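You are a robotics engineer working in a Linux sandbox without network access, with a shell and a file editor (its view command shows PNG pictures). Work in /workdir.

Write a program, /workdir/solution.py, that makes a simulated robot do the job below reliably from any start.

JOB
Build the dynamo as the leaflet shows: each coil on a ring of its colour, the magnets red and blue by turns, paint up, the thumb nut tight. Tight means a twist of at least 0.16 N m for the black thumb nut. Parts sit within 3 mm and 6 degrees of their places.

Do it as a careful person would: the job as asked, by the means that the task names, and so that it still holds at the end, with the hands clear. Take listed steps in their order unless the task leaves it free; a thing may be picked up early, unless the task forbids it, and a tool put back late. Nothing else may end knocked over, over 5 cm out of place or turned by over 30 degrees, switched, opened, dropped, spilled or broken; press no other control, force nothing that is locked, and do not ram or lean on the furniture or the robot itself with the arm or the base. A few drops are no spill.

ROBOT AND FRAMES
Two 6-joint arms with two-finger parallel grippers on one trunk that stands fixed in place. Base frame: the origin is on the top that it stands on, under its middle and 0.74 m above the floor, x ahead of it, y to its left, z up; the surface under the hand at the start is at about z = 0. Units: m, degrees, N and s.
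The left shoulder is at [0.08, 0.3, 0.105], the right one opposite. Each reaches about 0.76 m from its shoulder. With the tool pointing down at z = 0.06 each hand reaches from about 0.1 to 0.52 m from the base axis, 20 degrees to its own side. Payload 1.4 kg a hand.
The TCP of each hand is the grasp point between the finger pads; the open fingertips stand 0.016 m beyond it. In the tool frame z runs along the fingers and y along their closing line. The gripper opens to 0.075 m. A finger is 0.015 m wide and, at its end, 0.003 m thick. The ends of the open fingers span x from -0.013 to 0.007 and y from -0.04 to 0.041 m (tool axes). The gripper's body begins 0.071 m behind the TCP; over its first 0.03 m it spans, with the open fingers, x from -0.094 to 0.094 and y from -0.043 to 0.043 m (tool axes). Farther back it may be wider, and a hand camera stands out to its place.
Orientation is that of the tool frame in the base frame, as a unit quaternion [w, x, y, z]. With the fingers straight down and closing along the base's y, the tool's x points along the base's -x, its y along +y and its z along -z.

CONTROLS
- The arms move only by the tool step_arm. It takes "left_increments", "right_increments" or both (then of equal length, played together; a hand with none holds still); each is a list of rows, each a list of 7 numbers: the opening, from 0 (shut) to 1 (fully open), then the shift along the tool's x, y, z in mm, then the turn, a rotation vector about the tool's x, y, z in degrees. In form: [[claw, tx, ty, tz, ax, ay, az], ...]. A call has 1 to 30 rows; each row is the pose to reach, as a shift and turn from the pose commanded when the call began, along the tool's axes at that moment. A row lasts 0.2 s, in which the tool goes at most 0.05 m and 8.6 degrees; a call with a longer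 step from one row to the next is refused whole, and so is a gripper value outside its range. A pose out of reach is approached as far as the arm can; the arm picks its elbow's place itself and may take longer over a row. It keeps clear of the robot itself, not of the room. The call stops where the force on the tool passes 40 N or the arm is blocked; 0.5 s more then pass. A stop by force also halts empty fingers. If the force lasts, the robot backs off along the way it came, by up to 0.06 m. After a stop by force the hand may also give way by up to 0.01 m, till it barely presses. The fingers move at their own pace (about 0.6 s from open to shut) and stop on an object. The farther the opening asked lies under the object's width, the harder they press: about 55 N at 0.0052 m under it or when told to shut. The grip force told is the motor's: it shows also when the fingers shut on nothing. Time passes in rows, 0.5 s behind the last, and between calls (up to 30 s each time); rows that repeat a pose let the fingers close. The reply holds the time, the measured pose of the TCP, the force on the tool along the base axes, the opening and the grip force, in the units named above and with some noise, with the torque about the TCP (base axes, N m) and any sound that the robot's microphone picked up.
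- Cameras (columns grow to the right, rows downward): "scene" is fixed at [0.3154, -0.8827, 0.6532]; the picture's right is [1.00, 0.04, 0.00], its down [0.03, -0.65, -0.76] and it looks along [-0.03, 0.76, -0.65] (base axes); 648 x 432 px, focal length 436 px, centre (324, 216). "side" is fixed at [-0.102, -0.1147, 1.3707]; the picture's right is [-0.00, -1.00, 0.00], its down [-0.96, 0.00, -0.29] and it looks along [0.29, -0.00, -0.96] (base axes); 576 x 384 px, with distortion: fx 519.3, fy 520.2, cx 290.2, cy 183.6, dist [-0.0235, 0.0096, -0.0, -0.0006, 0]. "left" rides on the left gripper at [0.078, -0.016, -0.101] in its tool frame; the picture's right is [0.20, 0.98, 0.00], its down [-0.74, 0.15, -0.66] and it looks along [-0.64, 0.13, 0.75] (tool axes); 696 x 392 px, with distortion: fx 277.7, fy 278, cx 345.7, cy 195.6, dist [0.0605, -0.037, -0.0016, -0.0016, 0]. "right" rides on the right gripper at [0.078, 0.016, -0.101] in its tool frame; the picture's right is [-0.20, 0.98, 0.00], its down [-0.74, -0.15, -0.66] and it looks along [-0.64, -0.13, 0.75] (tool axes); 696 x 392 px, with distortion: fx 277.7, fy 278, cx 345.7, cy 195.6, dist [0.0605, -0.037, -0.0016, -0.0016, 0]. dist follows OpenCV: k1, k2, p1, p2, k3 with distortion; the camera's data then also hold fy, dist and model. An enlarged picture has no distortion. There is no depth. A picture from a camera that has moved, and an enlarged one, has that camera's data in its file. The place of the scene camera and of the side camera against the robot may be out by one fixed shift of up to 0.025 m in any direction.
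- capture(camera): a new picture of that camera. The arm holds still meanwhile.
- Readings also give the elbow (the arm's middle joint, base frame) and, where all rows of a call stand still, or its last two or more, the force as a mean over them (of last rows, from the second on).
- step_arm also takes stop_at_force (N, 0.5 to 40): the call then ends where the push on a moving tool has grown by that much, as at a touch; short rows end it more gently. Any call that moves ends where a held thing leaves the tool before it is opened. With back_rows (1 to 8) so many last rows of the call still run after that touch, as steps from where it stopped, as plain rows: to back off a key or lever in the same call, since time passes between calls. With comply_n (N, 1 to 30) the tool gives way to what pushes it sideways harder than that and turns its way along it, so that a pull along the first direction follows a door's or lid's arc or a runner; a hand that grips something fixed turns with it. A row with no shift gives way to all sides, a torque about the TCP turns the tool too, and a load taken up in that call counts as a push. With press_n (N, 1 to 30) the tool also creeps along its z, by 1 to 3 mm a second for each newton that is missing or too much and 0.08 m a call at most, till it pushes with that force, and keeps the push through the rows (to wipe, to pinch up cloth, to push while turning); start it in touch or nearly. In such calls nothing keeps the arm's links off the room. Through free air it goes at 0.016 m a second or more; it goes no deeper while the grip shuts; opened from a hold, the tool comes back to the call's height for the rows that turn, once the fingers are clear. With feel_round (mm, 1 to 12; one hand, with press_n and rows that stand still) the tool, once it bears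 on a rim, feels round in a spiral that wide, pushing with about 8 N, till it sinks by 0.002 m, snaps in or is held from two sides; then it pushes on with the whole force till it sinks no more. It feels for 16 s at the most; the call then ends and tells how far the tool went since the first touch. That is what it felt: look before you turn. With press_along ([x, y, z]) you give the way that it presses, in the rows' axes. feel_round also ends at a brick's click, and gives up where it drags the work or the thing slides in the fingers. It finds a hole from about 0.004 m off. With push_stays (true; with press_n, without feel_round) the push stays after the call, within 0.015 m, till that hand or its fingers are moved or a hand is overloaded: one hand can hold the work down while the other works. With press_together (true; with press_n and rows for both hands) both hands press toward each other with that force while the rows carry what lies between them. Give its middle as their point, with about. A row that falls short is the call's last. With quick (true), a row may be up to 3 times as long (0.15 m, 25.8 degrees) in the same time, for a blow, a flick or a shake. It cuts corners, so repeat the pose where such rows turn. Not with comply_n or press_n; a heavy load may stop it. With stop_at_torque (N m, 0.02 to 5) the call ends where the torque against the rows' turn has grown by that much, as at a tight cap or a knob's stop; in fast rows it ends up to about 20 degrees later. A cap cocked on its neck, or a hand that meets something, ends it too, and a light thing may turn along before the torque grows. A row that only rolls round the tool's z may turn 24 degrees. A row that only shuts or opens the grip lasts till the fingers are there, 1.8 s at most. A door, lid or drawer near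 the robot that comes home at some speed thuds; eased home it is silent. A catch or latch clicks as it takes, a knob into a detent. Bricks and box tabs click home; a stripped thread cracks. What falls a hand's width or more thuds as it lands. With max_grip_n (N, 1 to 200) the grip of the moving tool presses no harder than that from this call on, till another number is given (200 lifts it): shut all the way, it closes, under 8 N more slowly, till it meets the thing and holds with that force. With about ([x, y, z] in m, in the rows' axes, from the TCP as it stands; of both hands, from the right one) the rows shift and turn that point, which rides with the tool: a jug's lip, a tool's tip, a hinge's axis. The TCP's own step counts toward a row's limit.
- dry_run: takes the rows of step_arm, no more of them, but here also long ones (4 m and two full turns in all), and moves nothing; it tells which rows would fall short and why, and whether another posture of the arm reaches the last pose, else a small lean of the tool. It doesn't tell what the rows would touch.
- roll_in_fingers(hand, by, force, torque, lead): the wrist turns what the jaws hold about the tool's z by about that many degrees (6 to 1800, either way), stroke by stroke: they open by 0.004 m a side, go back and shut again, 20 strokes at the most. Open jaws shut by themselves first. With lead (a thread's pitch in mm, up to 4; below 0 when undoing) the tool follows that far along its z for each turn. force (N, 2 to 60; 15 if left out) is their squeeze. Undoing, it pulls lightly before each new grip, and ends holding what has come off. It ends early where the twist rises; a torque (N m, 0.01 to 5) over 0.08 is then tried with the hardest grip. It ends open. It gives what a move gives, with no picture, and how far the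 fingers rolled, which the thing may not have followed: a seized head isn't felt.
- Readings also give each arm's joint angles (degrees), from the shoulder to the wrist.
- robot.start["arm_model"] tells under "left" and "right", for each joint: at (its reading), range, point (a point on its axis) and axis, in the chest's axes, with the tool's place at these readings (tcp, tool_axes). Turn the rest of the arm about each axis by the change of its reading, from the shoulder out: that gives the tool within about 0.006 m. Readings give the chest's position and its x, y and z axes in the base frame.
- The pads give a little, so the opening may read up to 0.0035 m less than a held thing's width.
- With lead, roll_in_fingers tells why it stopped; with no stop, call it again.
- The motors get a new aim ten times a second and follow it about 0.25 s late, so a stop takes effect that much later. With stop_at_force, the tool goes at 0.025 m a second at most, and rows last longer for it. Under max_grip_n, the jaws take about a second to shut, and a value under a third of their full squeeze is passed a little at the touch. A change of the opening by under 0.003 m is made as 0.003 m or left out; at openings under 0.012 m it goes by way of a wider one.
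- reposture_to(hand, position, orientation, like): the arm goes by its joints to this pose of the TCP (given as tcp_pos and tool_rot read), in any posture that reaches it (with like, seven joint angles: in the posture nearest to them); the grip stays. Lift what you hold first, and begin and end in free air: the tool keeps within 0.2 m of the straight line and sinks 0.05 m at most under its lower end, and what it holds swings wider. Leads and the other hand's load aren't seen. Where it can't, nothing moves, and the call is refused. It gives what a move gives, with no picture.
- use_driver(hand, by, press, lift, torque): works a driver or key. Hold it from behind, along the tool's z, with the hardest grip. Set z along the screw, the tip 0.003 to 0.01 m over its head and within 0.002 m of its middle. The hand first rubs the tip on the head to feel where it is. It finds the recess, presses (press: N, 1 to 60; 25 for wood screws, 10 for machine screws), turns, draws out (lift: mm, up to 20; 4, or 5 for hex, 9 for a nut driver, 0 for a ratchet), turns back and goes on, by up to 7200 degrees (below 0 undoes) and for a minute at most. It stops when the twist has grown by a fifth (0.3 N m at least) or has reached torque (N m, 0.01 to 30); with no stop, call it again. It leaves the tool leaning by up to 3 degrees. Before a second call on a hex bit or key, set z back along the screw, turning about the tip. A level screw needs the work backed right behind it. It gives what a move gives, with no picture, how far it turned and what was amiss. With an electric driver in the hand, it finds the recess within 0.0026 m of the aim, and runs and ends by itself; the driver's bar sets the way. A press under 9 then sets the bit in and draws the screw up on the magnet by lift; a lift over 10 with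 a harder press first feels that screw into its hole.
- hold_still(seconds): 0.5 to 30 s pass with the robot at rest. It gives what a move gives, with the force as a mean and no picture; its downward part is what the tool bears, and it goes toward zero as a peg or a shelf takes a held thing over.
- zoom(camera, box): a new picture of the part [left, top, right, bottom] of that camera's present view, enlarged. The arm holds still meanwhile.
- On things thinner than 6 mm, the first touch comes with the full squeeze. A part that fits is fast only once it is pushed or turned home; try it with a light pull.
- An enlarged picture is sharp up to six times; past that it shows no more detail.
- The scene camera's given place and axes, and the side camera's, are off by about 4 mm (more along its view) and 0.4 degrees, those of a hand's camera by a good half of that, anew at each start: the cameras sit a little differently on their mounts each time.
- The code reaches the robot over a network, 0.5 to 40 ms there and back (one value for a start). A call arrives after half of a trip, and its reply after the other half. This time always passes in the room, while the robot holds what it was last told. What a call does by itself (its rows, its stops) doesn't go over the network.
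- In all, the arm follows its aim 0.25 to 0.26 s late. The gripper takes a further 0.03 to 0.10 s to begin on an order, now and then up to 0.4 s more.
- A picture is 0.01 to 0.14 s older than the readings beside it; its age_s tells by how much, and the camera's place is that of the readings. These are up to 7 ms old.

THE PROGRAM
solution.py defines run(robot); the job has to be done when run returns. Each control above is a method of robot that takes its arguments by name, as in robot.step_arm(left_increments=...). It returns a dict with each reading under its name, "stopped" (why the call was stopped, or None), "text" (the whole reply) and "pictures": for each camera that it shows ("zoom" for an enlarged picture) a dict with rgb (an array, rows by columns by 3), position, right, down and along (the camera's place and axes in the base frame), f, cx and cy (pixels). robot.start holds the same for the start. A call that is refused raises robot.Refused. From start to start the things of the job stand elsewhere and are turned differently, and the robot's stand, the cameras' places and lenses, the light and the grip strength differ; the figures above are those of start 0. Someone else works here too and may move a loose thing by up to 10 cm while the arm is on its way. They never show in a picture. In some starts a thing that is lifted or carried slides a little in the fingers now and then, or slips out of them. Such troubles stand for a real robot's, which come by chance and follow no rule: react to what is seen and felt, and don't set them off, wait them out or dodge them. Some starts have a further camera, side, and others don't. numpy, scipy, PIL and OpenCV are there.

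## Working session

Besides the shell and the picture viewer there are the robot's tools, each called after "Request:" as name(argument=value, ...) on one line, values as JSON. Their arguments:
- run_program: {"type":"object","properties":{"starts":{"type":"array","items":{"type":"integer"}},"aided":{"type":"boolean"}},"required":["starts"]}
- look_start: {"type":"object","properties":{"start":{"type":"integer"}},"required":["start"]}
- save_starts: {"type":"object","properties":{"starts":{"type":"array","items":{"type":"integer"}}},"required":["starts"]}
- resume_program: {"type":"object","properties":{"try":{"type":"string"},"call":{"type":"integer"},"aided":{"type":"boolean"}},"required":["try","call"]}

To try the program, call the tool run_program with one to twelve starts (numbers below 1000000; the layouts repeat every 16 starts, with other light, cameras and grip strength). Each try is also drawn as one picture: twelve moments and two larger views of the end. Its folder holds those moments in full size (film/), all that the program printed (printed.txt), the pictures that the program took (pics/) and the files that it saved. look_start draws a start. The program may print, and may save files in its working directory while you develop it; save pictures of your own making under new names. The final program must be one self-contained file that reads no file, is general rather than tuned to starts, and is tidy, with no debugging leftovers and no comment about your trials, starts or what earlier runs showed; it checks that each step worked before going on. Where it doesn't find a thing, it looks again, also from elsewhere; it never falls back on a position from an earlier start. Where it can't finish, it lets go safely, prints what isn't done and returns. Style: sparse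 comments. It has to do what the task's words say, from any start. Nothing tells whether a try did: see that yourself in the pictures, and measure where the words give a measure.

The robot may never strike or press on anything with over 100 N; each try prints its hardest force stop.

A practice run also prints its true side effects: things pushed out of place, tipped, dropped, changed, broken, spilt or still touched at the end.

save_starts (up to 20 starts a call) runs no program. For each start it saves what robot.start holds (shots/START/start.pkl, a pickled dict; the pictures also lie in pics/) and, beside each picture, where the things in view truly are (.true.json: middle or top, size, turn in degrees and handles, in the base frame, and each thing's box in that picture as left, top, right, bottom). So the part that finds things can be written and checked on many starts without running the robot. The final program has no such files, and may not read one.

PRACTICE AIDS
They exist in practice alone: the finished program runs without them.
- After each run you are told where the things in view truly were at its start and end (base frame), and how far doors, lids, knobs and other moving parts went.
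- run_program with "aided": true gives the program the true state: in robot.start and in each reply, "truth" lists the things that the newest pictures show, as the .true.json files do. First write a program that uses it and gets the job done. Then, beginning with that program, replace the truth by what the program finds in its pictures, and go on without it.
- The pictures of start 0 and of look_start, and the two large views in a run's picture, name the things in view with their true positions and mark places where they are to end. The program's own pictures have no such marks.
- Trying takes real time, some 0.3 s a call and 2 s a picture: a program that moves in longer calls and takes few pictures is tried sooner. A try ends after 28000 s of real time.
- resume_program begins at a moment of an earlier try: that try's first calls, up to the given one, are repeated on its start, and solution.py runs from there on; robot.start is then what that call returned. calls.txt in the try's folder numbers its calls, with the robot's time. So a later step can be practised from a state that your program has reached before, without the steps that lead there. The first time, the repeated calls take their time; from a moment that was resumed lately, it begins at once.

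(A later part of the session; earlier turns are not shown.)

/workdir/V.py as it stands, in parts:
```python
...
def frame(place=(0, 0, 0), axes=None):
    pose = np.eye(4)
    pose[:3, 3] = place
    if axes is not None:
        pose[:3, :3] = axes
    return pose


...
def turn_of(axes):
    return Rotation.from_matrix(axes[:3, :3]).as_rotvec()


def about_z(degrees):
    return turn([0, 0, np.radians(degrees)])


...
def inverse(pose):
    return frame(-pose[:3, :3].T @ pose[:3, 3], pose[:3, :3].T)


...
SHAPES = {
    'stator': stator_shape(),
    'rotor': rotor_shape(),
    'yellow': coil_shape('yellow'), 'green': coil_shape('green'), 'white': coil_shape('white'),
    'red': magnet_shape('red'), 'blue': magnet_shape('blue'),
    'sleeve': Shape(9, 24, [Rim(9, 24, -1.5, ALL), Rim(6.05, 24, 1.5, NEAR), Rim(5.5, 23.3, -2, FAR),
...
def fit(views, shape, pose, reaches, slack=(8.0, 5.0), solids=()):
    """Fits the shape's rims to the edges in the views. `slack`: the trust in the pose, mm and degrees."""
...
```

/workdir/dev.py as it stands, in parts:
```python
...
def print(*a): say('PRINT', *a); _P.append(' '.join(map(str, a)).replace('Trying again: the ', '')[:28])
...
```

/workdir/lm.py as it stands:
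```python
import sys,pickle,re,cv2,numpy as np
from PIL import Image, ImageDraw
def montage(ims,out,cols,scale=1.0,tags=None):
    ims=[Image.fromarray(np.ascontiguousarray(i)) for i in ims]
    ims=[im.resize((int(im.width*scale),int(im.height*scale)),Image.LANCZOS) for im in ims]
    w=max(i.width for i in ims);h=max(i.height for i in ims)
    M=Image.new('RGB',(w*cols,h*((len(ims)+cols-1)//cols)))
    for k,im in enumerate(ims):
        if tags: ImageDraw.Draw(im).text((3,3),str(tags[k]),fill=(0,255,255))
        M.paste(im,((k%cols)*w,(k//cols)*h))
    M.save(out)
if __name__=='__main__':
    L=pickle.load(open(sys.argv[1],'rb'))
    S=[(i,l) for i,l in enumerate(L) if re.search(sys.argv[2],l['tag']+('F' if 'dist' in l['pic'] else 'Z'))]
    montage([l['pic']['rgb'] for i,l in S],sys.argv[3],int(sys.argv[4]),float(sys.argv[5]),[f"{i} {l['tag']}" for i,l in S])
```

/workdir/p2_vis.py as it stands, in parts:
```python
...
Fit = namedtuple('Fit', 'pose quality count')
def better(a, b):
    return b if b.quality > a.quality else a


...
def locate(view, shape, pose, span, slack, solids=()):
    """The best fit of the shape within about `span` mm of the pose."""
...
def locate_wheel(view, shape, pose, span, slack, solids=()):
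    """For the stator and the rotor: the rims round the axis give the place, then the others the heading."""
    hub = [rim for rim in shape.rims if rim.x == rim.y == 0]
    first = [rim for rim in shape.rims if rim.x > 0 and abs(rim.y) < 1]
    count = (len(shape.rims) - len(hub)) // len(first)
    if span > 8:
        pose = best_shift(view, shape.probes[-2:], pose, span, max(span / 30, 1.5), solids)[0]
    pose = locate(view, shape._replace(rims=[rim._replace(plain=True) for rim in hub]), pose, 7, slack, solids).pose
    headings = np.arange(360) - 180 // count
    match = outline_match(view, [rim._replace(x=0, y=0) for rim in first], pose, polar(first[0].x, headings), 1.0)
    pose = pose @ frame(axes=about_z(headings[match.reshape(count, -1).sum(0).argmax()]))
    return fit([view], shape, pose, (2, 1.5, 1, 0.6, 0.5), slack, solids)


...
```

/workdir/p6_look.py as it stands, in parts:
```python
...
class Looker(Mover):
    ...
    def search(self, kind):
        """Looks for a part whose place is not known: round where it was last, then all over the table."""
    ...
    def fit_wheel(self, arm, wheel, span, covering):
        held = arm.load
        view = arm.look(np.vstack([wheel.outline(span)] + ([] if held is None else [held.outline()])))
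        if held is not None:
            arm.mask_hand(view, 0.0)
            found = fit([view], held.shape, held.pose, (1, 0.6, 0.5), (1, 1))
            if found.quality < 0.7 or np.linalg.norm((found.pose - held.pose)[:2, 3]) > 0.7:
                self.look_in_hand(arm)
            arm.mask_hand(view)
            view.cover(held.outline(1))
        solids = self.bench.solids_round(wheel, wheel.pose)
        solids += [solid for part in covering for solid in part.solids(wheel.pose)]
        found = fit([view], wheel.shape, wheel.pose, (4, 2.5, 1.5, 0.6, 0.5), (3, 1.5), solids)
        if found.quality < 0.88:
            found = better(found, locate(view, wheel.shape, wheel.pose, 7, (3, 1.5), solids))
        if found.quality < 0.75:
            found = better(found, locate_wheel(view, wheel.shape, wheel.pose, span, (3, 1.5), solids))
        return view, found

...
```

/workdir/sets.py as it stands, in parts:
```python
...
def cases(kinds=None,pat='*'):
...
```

```bash
cd /workdir && cat p7_job.py x_nut.py dev.py build.py lg.sh
```

```text
# Where a part belongs on another, the height at which it starts to go in, and how far above its
# place the fingers have to let it go.
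Seat = namedtuple('Seat', 'on place entry short', defaults=(0.0,))
ROTOR_FOOT = 36.0
GRIP_FORCE, PUSH_FORCE = 30.0, 14.0
HOVER, AIM = 5.0, 0.7


class Job(Looker):
    def pick(self, arm, part, lean, near_roll):
        hold = HOLDS[part.kind]
        rise = max(solid.top for solid in part.solids()) - part.place[2] - hold.bite + 12
        arm.opening = hold.width + 13
        for _ in range(4):
            _, grasp = self.best_grasp(arm, part.place, part, lean, near_roll=near_roll)
            if grasp is None:
                raise Trouble(f'there is no way to take the {part.kind}')
            self.travel(arm, raised(grasp, rise))
            arm.find_fingertips()
            before = part.place
            self.close_look(arm, part)
            if apart(before, part.place) < 7:
                break
        grasp = frame(part.place - before) @ grasp
        arm.follow([arm.within_reach(raised(grasp, rise - 6)), raised(grasp, 2)], 15.0, stop_at_force=22)
        if arm.stopped and arm.tool[2, 3] > grasp[2, 3] + 4:
            raise Trouble(f'the fingers met something beside the {part.kind}')
        arm.settle(grasp)
        arm.grip(0.0, GRIP_FORCE)
        if not hold.width - 4.5 < arm.width < hold.width + 1.5:
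            raise Trouble(f'the fingers missed the {part.kind}')
        arm.take(part)
        self.look_in_hand(arm)

    def let_go(self, arm):
        part = arm.load
        arm.load = None
        part.put(part.pose)
        arm.grip(HOLDS[part.kind].width + 10)
        arm.follow([arm.within_reach(raised(arm.tool, 32))], 20.0)

    def plan(self, part, seat):
        """The arm and the lean with which the part can be both taken and mounted, and the hand's pose at the seat."""
        options = []
        for lean in HOLDS[part.kind].leans:
            for arm in self.arms:
                there, place = self.best_grasp(arm, apply(seat.on.pose, seat.place), part, lean,
                                               seat.entry - seat.place[2] + HOVER + 1)
                if place is not None:
                    here, _ = self.best_grasp(arm, part.place, part, lean)
                    options.append((here + there + lean / 4, arm, lean, place))
            options.sort(key=lambda option: option[0])
            if options and options[0][0] < 3 + lean / 4:
                break
        return options[0][1:] if options and options[0][0] < 14 else None

    def free_place(self, arm, part, lean):
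        """A pose of the hand that sets the part down where the arm nearer to the stator takes it with ease."""
        builder = min(self.arms, key=lambda arm: apart(arm.base, self.stator.place))
        options = []
        for spot in self.bench.free_spots(part, [builder, builder, arm]):
            cost, down = self.best_grasp(arm, spot, part, lean)
            cost += self.best_grasp(builder, spot, part, 0)[0] + len(options) / 10
            options.append((cost, spot, down))
            if cost < 2:
                break
        cost, spot, down = min(options, key=lambda option: option[0], default=(np.inf, None, None))
        if cost == np.inf:
            raise GiveUp(f'there is no free place for the {part.kind}')
        return spot, down

    def set_down(self, arm, spot, down):
        part = arm.load
        self.travel(arm, raised(carrying(part, down, frame(spot)), 14))
        self.look_in_hand(arm)
        arm.follow([raised(carrying(part, down, frame(spot)), -2)], 5.0, stop_at_force=PUSH_FORCE)
        arm.check_hold()
        self.let_go(arm)
        part.put(level(part.pose, 0))

    def hand_over(self, part):
        options = []
        for lean in (0, 10, -12, 20, -22, 30, -32, 38):
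            options += [(self.best_grasp(arm, part.place, part, lean)[0] + abs(lean) / 5, arm, lean)
                        for arm in self.arms]
            cost, arm, lean = min(options, key=lambda option: option[0])
            if cost < 5:
                break
        if cost == np.inf:
            raise GiveUp(f'the {part.kind} is out of reach')
        spot, down = self.free_place(arm, part, lean)
        self.pick(arm, part, lean, arm.stance(down)[3])
        self.set_down(arm, spot, down)

    def fetch(self, kind, seat):
        """Takes a part of this kind into a hand that can mount it; gives the arm and its pose at the seat."""
        if not self.bench.loose(kind):
            self.search(kind)
        if not self.bench.loose(kind):
            raise GiveUp(f'the {kind} was not found')
        part = min(self.bench.loose(kind), key=lambda part: apart(part.place, self.stator.place))
        plan = self.plan(part, seat)
        if plan is None:
            self.hand_over(part)
            plan = self.plan(part, seat)
        if plan is None:
            raise Trouble(f'there is no way to mount the {kind}')
        arm, lean, tool = plan
        if kind == 'rotor':
            self.rehearse(arm, seat, tool)
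        self.pick(arm, part, lean, arm.stance(tool)[3])
        return arm, tool

    def rehearse(self, arm, seat, tool):
        """Sights the seat with the empty hand, from where the part will be lined up."""
        tool = arm.within_reach(raised(tool, seat.entry - seat.place[2] + HOVER))
        arm.opening = FULL_WIDTH
        self.travel(arm, tool)
        for _ in range(2):
            arm.creep(tool)
            self.sight(arm, seat.on)

    def line_up(self, arm, seat):
        """Centres the held part just over its seat; gives the seat's pose as the hand sees it."""
        part = arm.load
        height = seat.entry - seat.place[2] + HOVER
        for count in range(8):
            target = self.seat_pose(arm, part.kind, seat)
            miss = (inverse(target) @ part.pose)[:3, 3] - UP * height
            tilt = angle(target[:3, 2], part.pose[:3, 2])
            if count and np.hypot(*miss[:2]) < AIM + 0.07 * count and tilt < 1.2 and abs(miss[2]) < 3:
                break
            goal = target @ frame(UP * height + (miss * 0.15 if count else 0))
            arm.creep(carrying(part, arm.tool, goal if tilt > 0.8 else frame(goal[:3, 3], part.pose[:3, :3])))
            arm.check_hold()
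        return target

    def insert(self, arm, seat, tool):
        part = arm.load
        over = raised(seat.on.pose @ frame(seat.place), seat.entry - seat.place[2] + HOVER + 4)
        self.travel(arm, carrying(part, tool, over))
        self.look_in_hand(arm)
        if not any(self.push_in(arm, seat, self.line_up(arm, seat), attempt > 0) for attempt in range(3)):
            raise Trouble(f'the {part.kind} does not go in')

    def push_in(self, arm, seat, target, feel):
        """Lowers the held part into its seat; tells whether it went in."""
        part = arm.load
        up = target[:3, 2]

        def height():
            return (part.place - target[:3, 3]) @ up

        def over(mm):
            return frame(target[:3, 3] + up * mm - part.place) @ arm.tool

        entry = seat.entry - seat.place[2]
        arm.follow([over(height() - 1.5), over(seat.short - 3)], 5.0, stop_at_force=PUSH_FORCE)
        arm.check_hold()
        if height() > seat.short + 2 and (feel or part.kind == 'rotor'):
            arm.stay(2, press_n=8, feel_round=4, press_along=(arm.tool[:3, :3].T @ -up).tolist())
            arm.follow([raised(arm.tool, seat.short - 3 - height())], 5.0, stop_at_force=PUSH_FORCE)
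            arm.check_hold()
        if height() < max(seat.short + 2, entry - 7) and (part.kind != 'rotor' or height() < 3):
            return True
        arm.follow([raised(arm.tool, entry + HOVER + 2 - height())], 10.0)
        arm.check_hold()
        return False

    def tamp(self, arm, kind, seat):
        """Presses on a part that stands too high in its seat, with a fingertip on either side of its axis."""
        sample = Part(kind, seat.on.pose @ frame(seat.place))
        top = max(solid.top for solid in sample.solids()) - sample.place[2]
        axes = between(arm.tool[:3, 2], -UP) @ arm.tool[:3, :3]

        def pressing(target, height):
            return arm.within_reach(frame(target[:3, 3] + UP * (top + TIP + height), axes))

        arm.opening = HOLDS[kind].straddle
        height = seat.entry - seat.place[2] - top + 6 if kind in ('bearing', 'sleeve') else 14
        self.travel(arm, pressing(sample.pose, height))
        for _ in range(2):
            target = self.seat_pose(arm, kind, seat, True)
            arm.creep(pressing(target, height))
        arm.follow([pressing(target, -3)], 5.0, stop_at_force=PUSH_FORCE)
        arm.follow([pressing(target, height + 4)], 15.0)
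        arm.grip(50.0)

    def seated(self, arm, kind, seat):
        """The pose of the part that sits in the seat, or None. One that sticks is pressed home."""
        play = 2 if kind == 'rotor' else 1
        for _ in range(3):
            pose = self.see_in_seat(arm, kind, seat)
            if pose is None or apart(pose[:3, 3], (0, 0)) > 3.5 * play:
                return None
            if pose[2, 3] < 2 * play and angle(pose[:3, 2], UP) < 3:
                return seat.on.pose @ frame(seat.place, level(pose)[:3, :3])
            self.tamp(arm, kind, seat)
        return None

    def free_hand(self):
        """Lifts the working hand clear, and sets down what it still holds."""
        arm = next(arm for arm in self.arms if not arm.parked)
        arm.stay()
        if arm.load is not None and not arm.holds():
            self.bench.lose(arm.load)
            arm.load = None
        if arm.load is None:
            arm.grip(arm.width + 12)
        arm.follow([arm.within_reach(raised(arm.tool, max(100 - arm.tool[2, 3], 15)))], 20.0)
        if arm.load is not None:
            lean = -np.degrees(np.arcsin(arm.load.local[0, 2]))
            self.set_down(arm, *self.free_place(arm, arm.load, lean))

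    def mount(self, kind, seat):
        tried = False
        for attempt in range(5):
            try:
                pose = None
                if attempt:
                    self.free_hand()
                if tried:
                    arm = self.nearer_arm(seat.on.place)
                    self.look_over(arm, seat.on.place, 45 * (attempt % 3 - 1))
                    pose = self.seated(arm, kind, seat)
                if pose is None:
                    arm, tool = self.fetch(kind, seat)
                    tried, part = True, arm.load
                    self.insert(arm, seat, tool)
                    self.let_go(arm)
                    self.bench.lose(part)
                    if kind == 'rotor':
                        self.look_over(arm, seat.on.place)
                    pose = self.seated(arm, kind, seat)
                if pose is not None:
                    return self.bench.add(kind, pose, seat.on)
            except Trouble as trouble:
                print(f'Trying again: {trouble}.')
        raise GiveUp(f'the {kind} could not be mounted')

    def build(self):
        self.survey()
        for kind in self.bench.missing():
            if kind in self.bench.missing():
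                self.search(kind)
        for peg, colour in zip(*linear_sum_assignment(-np.tile(self.ring_votes, 2))):
            self.mount(COILS[colour % 3], Seat(self.stator, PEGS[peg] + UP * PLATE_TOP, PEG_TOP))
        self.mount('sleeve', Seat(self.stator, UP * PLATE_TOP, SHAFT_TOP))
        self.mount('bearing', Seat(self.stator, UP * ROTOR_FOOT, SHAFT_TOP))
        rotor = self.mount('rotor', Seat(self.stator, UP * ROTOR_FOOT, SHAFT_TOP))
        self.mount('bearing', Seat(rotor, UP * 19, SHAFT_TOP - ROTOR_FOOT, 5.0))
        for pocket, kind in zip(POCKETS, MAGNETS * 2):
            self.mount(kind, Seat(rotor, pocket + UP * DISC_TOP, POCKET_TOP))


def run(robot):
    Job(robot).build()
NUT_FOOT = 64.0
def _nut(self, rotor):
    seat = Seat(rotor, UP * (NUT_FOOT - ROTOR_FOOT), SHAFT_TOP - ROTOR_FOOT)
    for attempt in range(3):
        try:
            if attempt: self.free_hand()
            arm, tool = self.fetch('nut', seat)
            part = arm.load
            self.travel(arm, carrying(part, tool, raised(rotor.pose @ frame(seat.place), 18))); self.look_in_hand(arm)
            target = self.line_up(arm, seat)
            break
        except Trouble as e: say('nut trouble', e)
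    else: return
    h = lambda: (inverse(target) @ part.pose)[:3, 3]
    over = lambda mm: frame(target[:3, 3] + UP * mm - part.place) @ arm.tool
    arm.follow([over(h()[2] - 1.5), over(3)], 3.0, stop_at_force=8)
    say('NUT lowered', h())
    self.look_in_hand(arm); say('NUT seen', h(), arm.stance(arm.tool))
    mode = int(round(self.robot.start['left_tcp_pos'][1] * 1e4)) % 2
    say('NUT mode', mode)
    if mode:
        rows = [[0, 0, 0, 0, 0, 0, 0]] * 2 + [[0, 0, 0, 0, 0, 0, a] for a in range(6, 61, 6)]
        arm.send(rows, press_n=4)
        say('NUT turned', h())
        self.look_in_hand(arm); say('NUT seen', h())
    arm.load = None; self.bench.lose(part)
    for k in range(7):
        r = arm.note(self.robot.roll_in_fingers(hand=arm.name, by=450, force=20, torque=0.3, lead=1.5))
        arm.opening = arm.width
        say('NUT rolled', (inverse(target) @ arm.tool @ part.local)[:3, 3], arm.stance(arm.tool))
        try:
            v = arm.look(Part('nut', target).outline(12))
            f = find(v, 'nut', arm.tool @ part.local, 6, (4, 3)); say('NUT at', _d(inverse(target) @ f.pose), f.quality)
            self.sight(arm, rotor)
        except Trouble: pass
        if 'twist' in r['text'] and k > 1: break
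    arm.grip(50); arm.follow([arm.within_reach(raised(arm.tool, 35))], 20.0)
    self.see_in_seat(arm, 'nut', seat)
    arm.look()
def _build(self):
    self.survey()
    for kind in self.bench.missing():
        if kind in self.bench.missing():
            self.search(kind)
    def mount(kind, seat):
        try: return self.mount(kind, seat)
        except GiveUp as e: print('GAVE UP', e)
    for peg, colour in zip(*linear_sum_assignment(-np.tile(self.ring_votes, 2))):
        if peg % 3: continue
        mount(COILS[colour % 3], Seat(self.stator, PEGS[peg] + UP * PLATE_TOP, PEG_TOP))
    mount('sleeve', Seat(self.stator, UP * PLATE_TOP, SHAFT_TOP))
    mount('bearing', Seat(self.stator, UP * ROTOR_FOOT, SHAFT_TOP))
    rotor = self.mount('rotor', Seat(self.stator, UP * ROTOR_FOOT, SHAFT_TOP))
    mount('bearing', Seat(rotor, UP * 19, SHAFT_TOP - ROTOR_FOOT, 5.0))
    for pocket, kind in zip(POCKETS, MAGNETS * 2):
        mount(kind, Seat(rotor, pocket + UP * DISC_TOP, POCKET_TOP))
    _nut(self, rotor)
Job.build = _build
# ---- development logger (not part of the final program)
import pickle as _pk, time as _tm, traceback as _tb
_LOG, _REC, _N = [], [], [0]
np.set_printoptions(precision=2, suppress=True, linewidth=200)
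def say(*a):
    _LOG.append(f'[{_N[0]}] ' + ' '.join(str(np.round(x, 2)) if isinstance(x, (float, np.floating, np.ndarray)) else str(x) for x in a))
class _Rec:
    def __init__(s, robot):
        s._r = robot; s.start = robot.start; s.Refused = robot.Refused
    def __getattr__(s, name):
        f = getattr(s._r, name)
        def call(**kw):
            t = _tm.time()
            try: r = f(**kw)
            except s._r.Refused as e:
                say('REFUSED', name, e); _REC.append((name, kw, str(e))); raise
            _N[0] += 1
            _REC.append((name, kw, {k: ({c: {**p, 'rgb': cv2.imencode('.webp', np.asarray(p['rgb']), [cv2.IMWRITE_WEBP_QUALITY, 101])[1]} for c, p in v.items()} if k == 'pictures' else v) for k, v in r.items()}))
            if name not in ('capture', 'zoom', 'dry_run'):
                h = kw.get('hand') or ('left' if 'left_increments' in kw else 'right'); rows = kw.get(h + '_increments') or [[0] * 7]
                say('   ', name[:4], h[0], len(rows), np.array(rows[-1]), {k: (np.round(v, 2).tolist()) for k, v in kw.items() if 'incre' not in k and k != 'hand'} or '', '->', np.array(r[h + '_tcp_pos']) * 1000, 'F', np.array(r[h + '_ft_force']), 'w', r[h + '_grip_width'] * 1000, 't', r['clock'], r['stopped'] or '',
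                    ' | '.join(l for l in r['text'].split('\n') if l != r['stopped'] and not l.startswith(("left_", "right_", "chest", "clock", "left joints", "right joints"))))
            return r
        return call
_run = run
_print = print
def print(*a): say('PRINT', *a); _P.append(' '.join(map(str, a)).replace('Trying again: the ', '')[:28])
_P = []
def run(robot):
    try: _run(robot if getattr(robot, 'replay', 0) is True else _Rec(robot))
    except Exception as e: _print("CRASH", repr(e)); say(_tb.format_exc())
    finally:
        _print('|'.join(_P))
        if getattr(robot, 'replay', 0) is not True:
            open('log.txt', 'w').write('\n'.join(_LOG) + '\n'); _pk.dump((robot.start, _REC), open('rec.pkl', 'wb'))
def _d(p): return f'{np.round(p[:3,3],2)} tilt {np.round(np.degrees(turn_of(between(UP,p[:3,2])))[:2],2)} yaw {bearing_of(p[:3,0]):.1f}'
def _n(x):
    if isinstance(x, Arm): return x.name
    if isinstance(x, Part): return f'{x.kind}@{np.round(x.place, 1)}'
    if isinstance(x, Seat): return f'seat({x.on.kind},{np.round(x.place)})'
    if isinstance(x, np.ndarray) and x.shape == (4, 4): return _d(x)
    if isinstance(x, Fit): return f'fit({_d(x.pose)} q {x.quality:.2f} n {x.count})'
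    if isinstance(x, (tuple, list)): return '(' + ', '.join(_n(y) for y in x[:6]) + ')'
    if isinstance(x, (float, np.floating)): return f'{x:.2f}'
    if isinstance(x, View): return 'view'
    return str(x)
_FITS = []
def _best(n0): return [_n(max(_FITS[n0:], key=lambda x: (x[0], len(x[2].rims), x[3].quality))[3])] if len(_FITS) > n0 else []
def _watch(cls, name, before=False, extra=None):
    f = getattr(cls, name, None)
    if f is None: return
    def g(self, *a, **k):
        if before: say('>>', name, *map(_n, a))
        n0 = len(_FITS)
        try: r = f(self, *a, **k)
        except (Trouble, GiveUp) as e:
            if not hasattr(e, 'said'): say('!!', name, type(e).__name__, e, *(_best(n0) if not before else ()))
            e.said = 1; raise
        if not before or r is not None or extra: say('<<', name, *([] if before else map(_n, a)), *(('=', _n(r)) if r is not None else ()), *(_best(n0) if not before else ()), *(extra(self, *a) if extra else ()))
        return r
    setattr(cls, name, g)
_fit = fit
def fit(views, shape, pose, reaches, slack=(8.0, 5.0), solids=()):
    r = _fit(views, shape, pose, reaches, slack, solids)
    _FITS.append((_N[0], views[0] if _KEEP else None, shape, r, pose, solids, views[0].blind.copy() if _KEEP else None)); return r
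_KEEP = False
for _x in 'mount pick hand_over push_in tighten free_hand rescue search set_down inspect tamp hunt right_up'.split(): _watch(Job, _x, True)
_watch(Job, 'survey', True, lambda s: ['\n  '.join(_n(p) + f' {p.doubt:.1f}' for p in s.bench.parts), 'missing', s.bench.missing(), s.bench.front[::8], [np.degrees(a.offsets) for a in s.arms], s.stator.place, [a.tips_found for a in s.arms]])
_sight = Job.sight
def _sight2(s, a, w, *r):
    n0 = len(_FITS)
    try: p = _sight(s, a, w, *r)
    except Trouble as e: say('!! sight', e, *_best(n0)); e.said = 1; raise
    f = max([x[3] for x in _FITS[n0:] if x[2] is w.shape], key=lambda f: f.quality)
    say('<< sight', w.kind, _d(p), f'q {f.quality:.2f} n {f.count} moved', np.linalg.norm((f.pose - p)[:3, 3]), *(['held', _d(inverse(p) @ a.load.pose)[:-9]] if a.load else [])); return p
Job.sight = _sight2
_watch(Job, 'close_look'); _watch(Job, 'see_in_seat'); _watch(Job, 'plan')
_watch(Job, 'look_in_hand', False, lambda s, a, *r: ['local', a.load.local[:3, 3], np.degrees(a.load.local[:2, 2])] if a.load else [])
import sys,glob
parts=[open(f).read().strip('\n') for f in sorted(glob.glob('p[0-9]_*.py'))]
base='\n\n\n'.join(parts)+'\n'
open('V.py','w').write(base)
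open('solution.py','w').write(base+''.join('\n\n'+open(f).read() for f in sys.argv[1:]))
#!/bin/bash
# lg.sh run from to [pattern]
awk -F'[][]' -v a=${2:-0} -v b=${3:-99999} '/^\[/{n=$2} n>=a && n<=b' runs/$1/log.txt | sed 's/right joints allow.*//; s/left joints allow.*//; s/  */ /g; s/\[ /[/g' | grep -E "${4:-.}" | grep -vE '^ *(File|~|\^)' | cut -c1-${W:-210}
```

```bash
cd /workdir && cat t6.py dbg.py mkset.py sets.py t7.py; ls sets | head; ls runs
```

```text
from V import *; import sets,sys
from lm import montage
want=sys.argv[3:]; ims=[];tags=[]
for run in sorted({w.split(':')[0] for w in want}):
  for c in sets.cases(None,run):
    if c['tag'] not in want or (len(sys.argv[2])>3 and c['kind']!=sys.argv[2]): continue
    v=c['view']; sh=SHAPES[c['kind']]; S=list(sh.solids)+c['solids']; r=fit([v],sh,c['fit'],(1,.6,.5),(3,1.5),c['solids'])
    Z=1.5; im=cv2.resize((255*(v.rgb/255)**.7).astype(np.uint8),None,fx=Z,fy=Z); sc=v.scale_at(r.pose[:3,3])
    for rim in sh.rims:
        if not rim.plain: continue
        P,px,n,clear=find_edges(v,rim,r.pose,.5,S)
        if not len(P): continue
        u=v.project(apply(r.pose,P)); m=((px-u)*n).sum(1)
        for a,b,k in zip(u,m,clear): cv2.circle(im,tuple(np.round((a+.5)*Z-.5).astype(int).tolist()),2,(0,0,255) if not k else (255,0,0) if abs(b)>.6+(.08+1.4*rim.rough)*sc else (0,255,255),-1)
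    ims.append(im); tags.append(f"{c['tag']} {r.quality:.2f}")
montage(ims,'v/a.png',int(sys.argv[1]),.75,tags)
# dbg.py run calls cols scale : lists all fits at these calls, draws the last full-shape one
import replay,vz,types,sys,numpy as np
from lm import montage
ims=[];tags=[]
for a in sys.argv[3:]:
    run,w=a.split(':'); want=[int(x) for x in w.split(',')]
    G,j=replay.play(run,upto=max(want),keep=True,src=f'runs/{run}/solution.py'); M=types.SimpleNamespace(**G)
    names={id(s):k for k,s in G['SHAPES'].items()}
    for w in want:
        F=[f for f in G['_FITS'] if f[0]==w]
        for f in F: print(run,w,names.get(id(f[2]),len(f[2].rims)),G['_n'](f[3]))
        big=max(len(f[2].rims) for f in F)
        n,view,shape,r,p0,solids,blind=max([f for f in F if len(f[2].rims)==big],key=lambda f:f[3].quality)
        view.blind=blind
        ims.append(vz.drawfit(M,view,shape,r.pose,1,solids)); tags.append(f'{n} q{r.quality:.2f}')
montage(ims,'v/a.png',int(sys.argv[1]),float(sys.argv[2]),tags)
# collects the best fit of each picture from runs into sets/<run>.pkl (pictures by call number; streaming)
import rec,sys,pickle,numpy as np,os
for run in sys.argv[1:]:
    G={'__name__':'sol'}; exec(compile(open(f'runs/{run}/solution.py').read(),'solution.py','exec'),G)
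    R=rec.Replay(run); out={}; f0=G['_fit']; G['print']=lambda *a:None
    def hook(views,shape,pose,reaches,slack=(8.,5.),solids=()):
        r=f0(views,shape,pose,reaches,slack,solids); v=views[0]
        kind=next((k for k,s in G['SHAPES'].items() if s.probes is shape.probes and len(shape.rims)>=len(s.rims)),None)
        if kind and R.i>24 and (v.lens is None or kind in('stator','rotor')) and r.quality>=out.get((R.i,kind),{'q':0})['q']:
            out[R.i,kind]=dict(tag=f'{run}:{R.i}',run=run,call=R.i,kind=kind,pose=v.pose.copy(),focal=v.focal,centre=v.centre,lens=v.lens,wood=v.wood,blind=np.packbits(v.blind>0),fit=r.pose,q=r.quality,n=r.count,solids=[tuple(s) for s in solids],rims=[tuple(x) for x in shape.rims])
        return r
    G['_fit']=hook
    try: G['run'](R)
    except rec.Done as e: pass
    pickle.dump(list(out.values()),open(f'sets/{run}.pkl','wb')); print(run,len(out),R.i,len(R.rec))
import pickle,glob,numpy as np,V,cv2,rec
def cases(kinds=None,pat='*'):
    for f in sorted(glob.glob(f'sets/{pat}.pkl')):
        R=None
        for c in pickle.load(open(f,'rb')):
            if kinds and c['kind'] not in kinds: continue
            if 'rgb' not in c:
                R=R or rec.load(c['run'])[1]; c['rgb']=rec.pic(R[c['call']-1][2])['rgb']; c['blind']=np.unpackbits(c['blind']).reshape(c['rgb'].shape[:2])
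            v=V.View(dict(rgb=c.pop('rgb'),right=[1,0,0],down=[0,1,0],along=[0,0,1],position=[0,0,0],f=1,cx=0,cy=0),c['wood'])
            v.pose,v.focal,v.centre,v.lens,v.blind=c['pose'],c['focal'],c['centre'],c['lens'],c.pop('blind')
            yield dict(c,view=v,solids=[V.Solid(*s) for s in c['solids']])
import sys,importlib,collections,numpy as np,sets
M=importlib.import_module(sys.argv[1]); np.set_printoptions(precision=2,suppress=True)
rng=np.random.default_rng(0); res=collections.defaultdict(list)
for n,c in enumerate(sets.cases()):
    k=c['kind']; v=c['view']; sh=M.SHAPES[k]
    if c['q']<.66 or (k=='stator' and n%2): continue
    a=M.fit([v],sh,c['fit'],(1.5,1,.6,.5),(3,1.5),c['solids'])
    d=M.polar(rng.uniform(5,9),rng.uniform(0,360))
    b=M.fit([v],sh,M.frame(d)@c['fit'],(1.5,1,.6,.5),(3,1.5),c['solids'])
    res['coil' if k in M.COILS else k].append((a.quality,b.quality*(np.linalg.norm((b.pose-a.pose)[:3,3])>1.5),np.linalg.norm((a.pose-c['fit'])[:3,3])))
for k,r in res.items(): r=np.array(r); print(sys.argv[1],k,len(r),'right',np.percentile(r[:,0],[0,2,10,50]),'wrong',np.percentile(r[:,1],[50,90,100]),'shift',np.percentile(r[:,2],[50,95]))
007_start7.pkl
008_start0.pkl
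008_start10.pkl
008_start3.pkl
008_start6.pkl
010_start0.pkl
010_start10.pkl
010_start11.pkl
010_start13.pkl
010_start3.pkl
002_start0
003_start0
004_start0
005_start10
005_start14
005_start6
006_start0
006_start1
006_start2
006_start3
006_start4
006_start5
006_start7
006_start8
007_start0
007_start6
007_start7
008_start0
008_start10
008_start3
008_start6
009_start2
010_start0
010_start10
010_start11
010_start13
010_start3
010_start6
011_start0
011_start16
011_start32
012_start0
012_start10
012_start12
012_start15
012_start6
012_start7
```

```bash
cd /workdir && export OMP_NUM_THREADS=1 && (python3 mkset.py 012_start0 012_start6 012_start7 & python3 mkset.py 012_start10 012_start12 012_start15; wait) && python3 t6.py 2 rotor 012_start6:117 012_start10:132 012_start7:130 012_start0:208
```

```text
CRASH GiveUp('the rotor could not be mounted')

012_start10 62 148 148
CRASH Refused('row 1 steps farther than a row can; nothing moved')

012_start12 117 228 228

012_start15 161 333 333

012_start0 200 446 446
CRASH GiveUp('the rotor could not be mounted')

012_start6 59 133 133
CRASH Refused('row 1 steps farther than a row can; nothing moved')

012_start7 91 267 267
```

View /workdir/v/a.png

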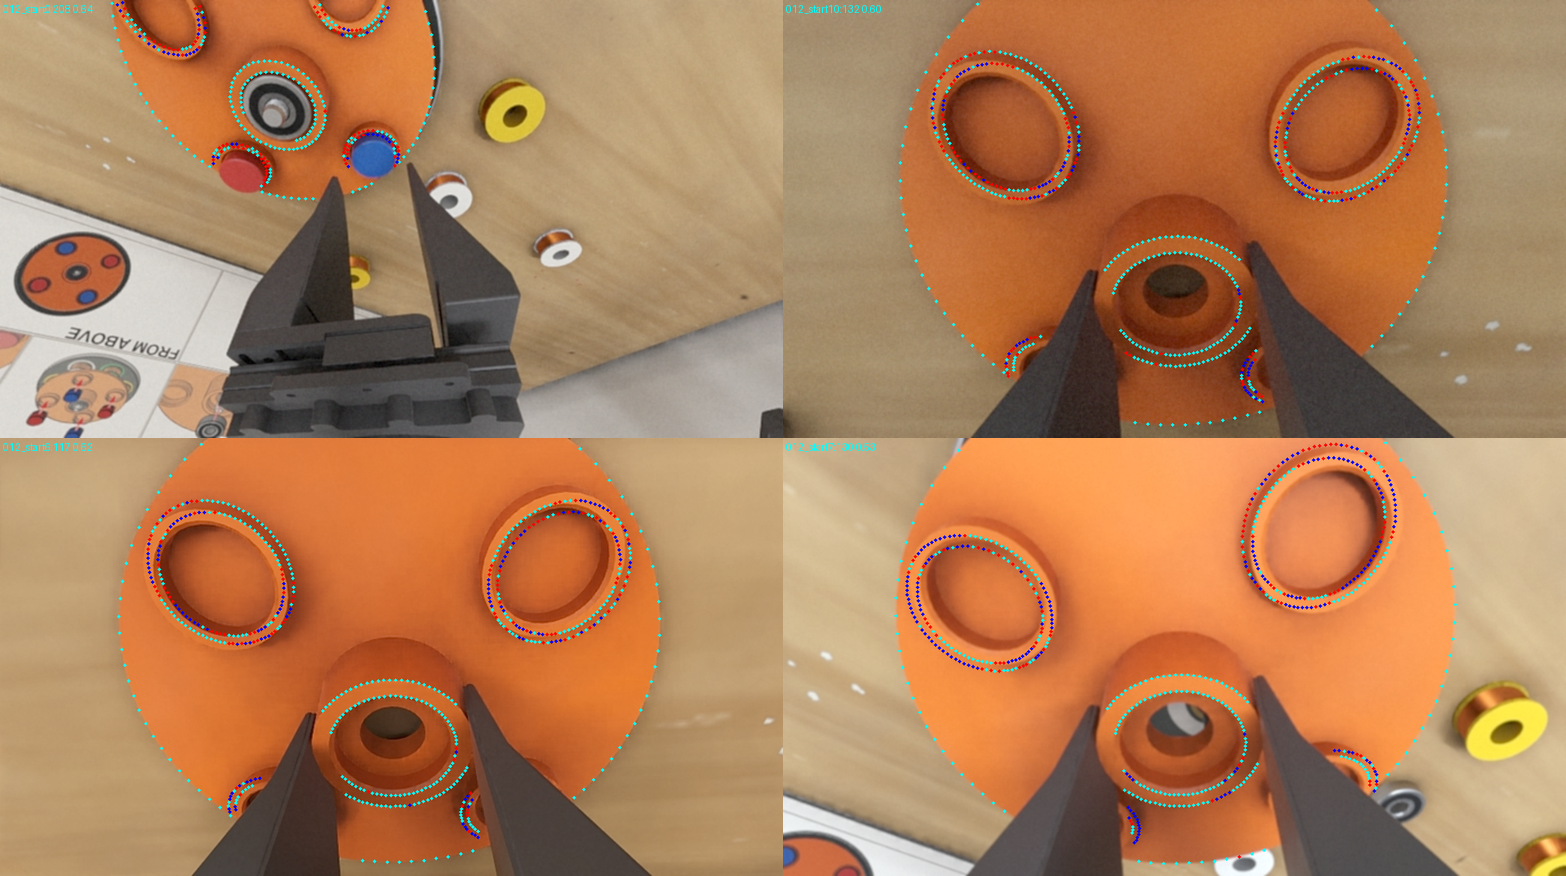

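```bash
cd /workdir && export OMP_NUM_THREADS=1 && cat > t8.py <<'E'
# heading sweep for rotor cases
from V import *; import sets,sys
np.set_printoptions(precision=2,suppress=True,linewidth=200)
for run in sys.argv[1:]:
  for c in sets.cases(['rotor'],run):
    v=c['view']; sh=SHAPES['rotor']
    if c['q']>.9: continue
    R=[fit([v],sh,c['fit']@frame(axes=about_z(h)),(1.5,1,.6,.5),(3,1.5),c['solids']) for h in (0,-2,2,-4,4)]
    b=max(R,key=lambda f:f.quality); d=inverse(c['fit'])@b.pose
    print(c['tag'],f"{c['q']:.2f}",np.array([r.quality for r in R]),b.count,d[:3,3],np.degrees(turn_of(d)))
E
python3 t8.py 012_start6 012_start10 012_start7 012_start0 | cut -c1-150
```

```text
012_start6:28 0.84 [0.28 0.31 0.33 0.26 0.26] 163 [-1.3   0.26  1.72] [ 0.6 -0.8  2. ]
012_start6:117 0.61 [0.62 0.51 0.98 0.49 0.53] 571 [-0.01 -0.01  0.02] [ 0.02 -0.    2.39]
012_start6:121 0.60 [0.59 0.48 0.97 0.48 0.58] 571 [-0.   -0.01  0.01] [ 0.02 -0.    2.43]
012_start6:125 0.62 [0.62 0.52 0.97 0.49 0.53] 571 [-0.   -0.01  0.01] [ 0.03 -0.    2.45]
012_start6:129 0.61 [0.61 0.51 0.96 0.51 0.56] 571 [-0.01 -0.01  0.01] [ 0.03 -0.01  2.48]
012_start6:133 0.62 [0.62 0.5  0.97 0.5  0.53] 571 [-0.01 -0.02  0.01] [ 0.03 -0.01  2.44]
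012_start10:29 0.81 [0.23 0.31 0.24 0.23 0.23] 150 [ 1.23 -1.09  0.31] [ 0.58 -1.18 -2.15]
012_start10:31 0.31 [0.32 0.29 0.34 0.31 0.36] 259 [ 0.51  0.5  -0.48] [-0.01  0.18  2.6 ]
012_start10:132 0.60 [0.6  0.52 0.94 0.54 0.6 ] 585 [-0.   -0.01 -0.  ] [ 0.01 -0.    2.35]
012_start10:136 0.60 [0.6  0.53 0.95 0.53 0.6 ] 585 [ 0.01  0.03 -0.03] [ 0.   -0.02  2.35]
012_start10:140 0.61 [0.61 0.55 0.95 0.56 0.6 ] 584 [ 0.02  0.   -0.01] [ 0.02 -0.01  2.3 ]
012_start10:144 0.60 [0.6  0.55 0.96 0.52 0.62] 584 [ 0.02  0.   -0.01] [ 0.02 -0.02  2.36]
012_start10:148 0.62 [0.63 0.54 0.95 0.55 0.62] 584 [ 0.02  0.   -0.02] [ 0.02 -0.    2.32]
012_start7:28 0.75 [0.34 0.3  0.31 0.3  0.29] 318 [-1.18  1.21 -2.65] [1.16 0.54 0.02]
012_start7:130 0.52 [0.52 0.96 0.46 0.52 0.42] 582 [-0.01  0.01  0.02] [ 0.   -0.01 -2.38]
012_start7:139 0.20 [0.19 0.19 0.19 0.19 0.18] 730 [ 0.11  0.07 -0.23] [-0.06 -0.34 -0.12]
012_start7:157 0.20 [0.2  0.21 0.2  0.2  0.2 ] 734 [ 0.02 -0.01 -0.39] [-0.04  0.15 -1.99]
012_start7:159 0.71 [0.71 0.54 0.56 0.52 0.56] 323 [ 0.    0.   -0.01] [ 0. -0. -0.]
012_start0:26 0.79 [0.14 0.15 0.12 0.17 0.16] 336 [-0.25  0.04  0.14] [-0.36  0.59 -3.94]
012_start0:207 0.64 [0.64 0.61 0.96 0.56 0.64] 543 [ 0.03 -0.01 -0.03] [ 0.01 -0.02  2.32]
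012_start0:208 0.64 [0.63 0.66 0.89 0.65 0.63] 326 [0.02 0.   0.  ] [-0.01 -0.    2.37]
012_start0:223 0.61 [0.61 0.58 0.96 0.55 0.63] 550 [ 0.01 -0.    0.  ] [0.   0.   2.29]
012_start0:226 0.64 [0.64 0.61 0.96 0.6  0.61] 519 [ 0.   -0.01  0.01] [-0.01  0.    2.4 ]
012_start0:227 0.65 [0.66 0.66 0.95 0.61 0.69] 326 [ 0.05 -0.   -0.06] [ 0.   -0.03  2.32]
012_start0:253 0.88 [0.9  0.6  0.57 0.51 0.53] 345 [ 0.03  0.   -0.02] [-0.   -0.02 -0.01]
012_start0:257 0.87 [0.87 0.59 0.55 0.49 0.48] 339 [-0. -0. -0.] [-0.  0. -0.]
012_start0:359 0.28 [0.33 0.26 0.32 0.32 0.27] 336 [ 0.41  0.07 -0.61] [ 0.66 -0.31  0.57]
012_start0:361 0.27 [0.27 0.29 0.29 0.32 0.28] 299 [-0.06 -0.08  1.02] [-0.38  0.36 -3.84]
012_start0:363 0.33 [0.33 0.32 0.32 0.29 0.33] 324 [ 0.14 -0.15 -0.29] [-0.22 -0.22 -0.05]
012_start0:365 0.46 [0.44 0.48 0.47 0.5  0.39] 113 [-0.16  0.7  -0.59] [ 0.06  0.3  -2.04]
012_start0:367 0.33 [0.34 0.3  0.33 0.28 0.31] 111 [-0.04  0.02 -0.12] [-0.21  0.05  0.16]
012_start0:369 0.35 [0.31 0.35 0.3  0.34 0.4 ] 133 [-0.55 -0.95  0.13] [0.33 0.58 3.91]
012_start0:371 0.24 [0.25 0.18 0.24 0.3  0.27] 211 [-0.36  0.11 -0.55] [-0.47  0.04 -4.95]
012_start0:375 0.33 [0.3  0.34 0.27 0.38 0.27] 97 [-0.09  0.55  0.51] [-0.43  0.03 -2.93]
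012_start0:379 0.28 [0.27 0.28 0.28 0.29 0.24] 154 [-0.82 -0.93  0.46] [-0.31  0.   -4.83]
012_start0:384 0.36 [0.36 0.36 0.35 0.35 0.33] 228 [ 0.02 -0.02 -0.06] [-0.03  0.09 -0.06]
012_start0:386 0.40 [0.38 0.38 0.41 0.38 0.42] 226 [ 0.18 -0.09  0.02] [-0.06  0.22  4.05]
012_start0:388 0.33 [0.33 0.29 0.32 0.28 0.29] 248 [-0.08 -0.05  0.15] [-0.59 -0.06  0.2 ]
012_start0:390 0.41 [0.43 0.34 0.36 0.35 0.31] 206 [ 0.11  0.28 -0.07] [-1.    0.29  0.47]
012_start0:392 0.30 [0.28 0.33 0.36 0.3  0.36] 147 [-0.53  1.07 -1.93] [-0.18  1.02  3.22]
012_start0:394 0.28 [0.26 0.26 0.27 0.3  0.27] 109 [-0.04  0.19 -0.37] [-0.16 -0.39 -4.99]
012_start0:396 0.32 [0.3  0.33 0.3  0.33 0.32] 275 [ 0.35  0.43 -0.69] [ 0.08 -0.22 -3.31]
012_start0:398 0.34 [0.35 0.38 0.3  0.31 0.35] 205 [-0.61 -0.47  0.22] [ 0.06 -0.29 -3.21]
012_start0:420 0.87 [0.87 0.58 0.6  0.5  0.52] 517 [0. 0. 0.] [ 0. -0.  0.]
012_start0:422 0.87 [0.87 0.57 0.57 0.49 0.54] 497 [ 0. -0. -0.] [ 0.  0. -0.]
012_start0:424 0.86 [0.86 0.56 0.61 0.51 0.57] 509 [ 0. -0. -0.] [ 0. -0.  0.]
012_start0:429 0.78 [0.78 0.58 0.57 0.52 0.48] 529 [ 0. -0. -0.] [-0. -0.  0.]
012_start0:432 0.78 [0.78 0.52 0.51 0.49 0.5 ] 582 [ 0. -0. -0.] [-0. -0. -0.]
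012_start0:435 0.83 [0.83 0.59 0.55 0.55 0.52] 527 [0. 0. 0.] [0.01 0.   0.  ]
012_start0:438 0.81 [0.81 0.53 0.53 0.47 0.49] 542 [-0. -0.  0.] [-0.  0. -0.]
012_start0:441 0.81 [0.81 0.49 0.53 0.48 0.49] 568 [-0.  0.  0.] [ 0. -0.  0.]
012_start0:444 0.89 [0.89 0.52 0.57 0.46 0.52] 523 [ 0. -0.  0.] [-0. -0. -0.]
```

```bash
cd /workdir && export OMP_NUM_THREADS=1 && python3 - <<'E'
import re
s=open('p2_vis.py').read()
s=s.replace("""    return fit([view], shape, pose, (2, 1.5, 1, 0.6, 0.5), slack, solids)
""","""    best = Fit(pose, 0.0, 0)
    for off in (0, 2.3, -2.3):
        best = better(best, fit([view], shape, pose @ frame(axes=about_z(off)), (1.5, 1, 0.6, 0.5), slack, solids))
        if best.quality > 0.88:
            break
    return best
""")
open('p2_vis.py','w').write(s)
s=open('p6_look.py').read()
s=s.replace("""        if found.quality < 0.88:
            found = better(found, locate(view, wheel.shape, wheel.pose, 7, (3, 1.5), solids))
        if found.quality < 0.75:
            found = better(found, locate_wheel(view, wheel.shape, wheel.pose, span, (3, 1.5), solids))
""","""        for search, within in ((locate_wheel, span), (locate, 7)):
            if found.quality < 0.88:
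                found = better(found, search(view, wheel.shape, wheel.pose, within, (3, 1.5), solids))
""")
open('p6_look.py','w').write(s)
E
python3 build.py; W=170 ./lg.sh 012_start0 200 340 "see_in_seat|>> (mount|tamp)"; W=170 ./lg.sh 012_start15 150 300 "see_in_seat|>> (mount|tamp)"
```

```text
[214] << see_in_seat right blue seat(rotor,[0. 55. 4.]) = [2.49 2.94 -5.2 ] tilt [-2.05 1.65] yaw -0.0 fit([316.54 -58.81 32.81] tilt [-4.43 4.08] yaw -6.2 q 0.94 n 48)
[239] << see_in_seat right blue seat(rotor,[0. 55. 4.]) = [0.32 0.36 -0.54] tilt [-0.22 0.08] yaw -0.0 fit([314.23 -59.32 38. ] tilt [-2.17 2.38] yaw -5.5 q 1.00 n 55)
[239] >> mount red seat(rotor,[-55. 0. 4.])
[262] << see_in_seat right red seat(rotor,[-55. 0. 4.]) = [1.87 0.67 -2.81] tilt [2.23 -5.22] yaw -0.2 fit([255. -108.34 36.97] tilt [1.96 -5.71] yaw -6.2 q 0.94 n 79)
[262] >> tamp right red seat(rotor,[-55. 0. 4.])
[272] << see_in_seat right red seat(rotor,[-55. 0. 4.]) = [2.51 0.73 -3.33] tilt [0.52 -2.94] yaw -0.2 fit([255.98 -109.71 35.84] tilt [0.63 -3.23] yaw -5.4 q 0.93 n 80)
[272] >> mount blue seat(rotor,[-0. -55. 4.])
[295] << see_in_seat right blue seat(rotor,[-0. -55. 4.]) = [1.22 1.76 -4.5 ] tilt [3.05 1.76] yaw 0.1 fit([304.23 -168.31 35.05] tilt [3.59 1.5 ] yaw -4.6 q 0.92 n 78)
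[295] >> tamp right blue seat(rotor,[-0. -55. 4.])
[305] << see_in_seat right blue seat(rotor,[-0. -55. 4.]) = [1.18 1.78 -3.64] tilt [2.66 2.01] yaw 0.1 fit([303.89 -168.03 35.94] tilt [3.17 1.8 ] yaw -4.8 q 0.94 n 79)
[305] >> tamp right blue seat(rotor,[-0. -55. 4.])
[315] << see_in_seat right blue seat(rotor,[-0. -55. 4.]) = [1.37 1.89 -3.83] tilt [3.13 1.24] yaw -0.1 fit([303.71 -167.46 35.69] tilt [3.53 0.91] yaw -5.2 q 0.97 n 78)
[315] >> tamp right blue seat(rotor,[-0. -55. 4.])
[329] << see_in_seat right blue seat(rotor,[-0. -55. 4.]) = [2.64 -0.42 -5.95] tilt [3.63 -2.25] yaw -1.3 fit([304.73 -169.87 34.01] tilt [3.58 -2.69] yaw -6.8 q 0.94 n 7
[329] >> tamp right blue seat(rotor,[-0. -55. 4.])
[339] << see_in_seat right blue seat(rotor,[-0. -55. 4.]) = [1.77 1.62 -4. ] tilt [3.67 0.61] yaw 0.0 fit([303.96 -168.57 35.72] tilt [3.82 0.17] yaw -5.6 q 0.94 n 78)
[339] >> tamp right blue seat(rotor,[-0. -55. 4.])
[160] << see_in_seat left bearing seat(rotor,[0. 0. 19.]) = [0.79 -0.4 -1.77] tilt [0.12 0.13] yaw -0.0 fit([299.8 -8.63 53.14] tilt [0.28 0.09] yaw -3.6 q 1.00 n 167)
[160] >> mount red seat(rotor,[55. 0. 4.])
[179] << see_in_seat right red seat(rotor,[55. 0. 4.]) = [2.37 0.82 -4.25] tilt [-6.54 0.01] yaw -0.1 fit([356.66 -12.1 34.79] tilt [-6.42 1.07] yaw -4.0 q 0.87 n 78)
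[179] >> tamp right red seat(rotor,[55. 0. 4.])
[189] << see_in_seat right red seat(rotor,[55. 0. 4.]) = [0.84 0.58 -1.65] tilt [-0.84 -0.91] yaw -0.0 fit([355.87 -11.79 35.67] tilt [-0.21 2.06] yaw -4.2 q 0.89 n 80)
[189] >> mount blue seat(rotor,[0. 55. 4.])
[207] << see_in_seat right blue seat(rotor,[0. 55. 4.]) = [0.73 -0.11 -0.25] tilt [-0.67 -0.45] yaw 0.0 fit([307.28 47.64 37.51] tilt [-3.08 1.92] yaw -4.5 q 0.90 n 81)
[207] >> mount red seat(rotor,[-55. 0. 4.])
[231] << see_in_seat right red seat(rotor,[-55. 0. 4.]) = [0.97 -0.14 0.64] tilt [0.35 -10.06] yaw 0.0 fit([247.23 -1.72 39.36] tilt [-0.69 -10.8 ] yaw -4.8 q 0.77 n 81)
[231] >> tamp right red seat(rotor,[-55. 0. 4.])
[241] << see_in_seat right red seat(rotor,[-55. 0. 4.]) = [-0.02 0.15 0.01] tilt [0.16 -0.22] yaw -0.0 fit([246.09 -3.25 39.01] tilt [-0.08 -0.91] yaw -4.0 q 0.94 n 81)
[241] >> mount blue seat(rotor,[-0. -55. 4.])
[277] << see_in_seat right blue seat(rotor,[-0. -55. 4.]) = [0.11 0.64 -1.7 ] tilt [-3.52 2.2 ] yaw -0.1 fit([296.8 -61.85 38.14] tilt [-3.38 2.08] yaw -3.6 q 1.00 n 79)
[277] >> tamp right blue seat(rotor,[-0. -55. 4.])
[287] << see_in_seat right blue seat(rotor,[-0. -55. 4.]) = [-0.54 0.01 0.51] tilt [-0.39 0.18] yaw 0.2 fit([295.81 -62.15 40.1 ] tilt [-0.26 -0.02] yaw -3.7 q 0.99 n 81)
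```

```bash
cd /workdir && export OMP_NUM_THREADS=1 && python3 t6.py 3 x 012_start0:262 012_start0:295 012_start0:329 012_start15:179 012_start15:231 012_start15:277
```

```text
(no output)
```

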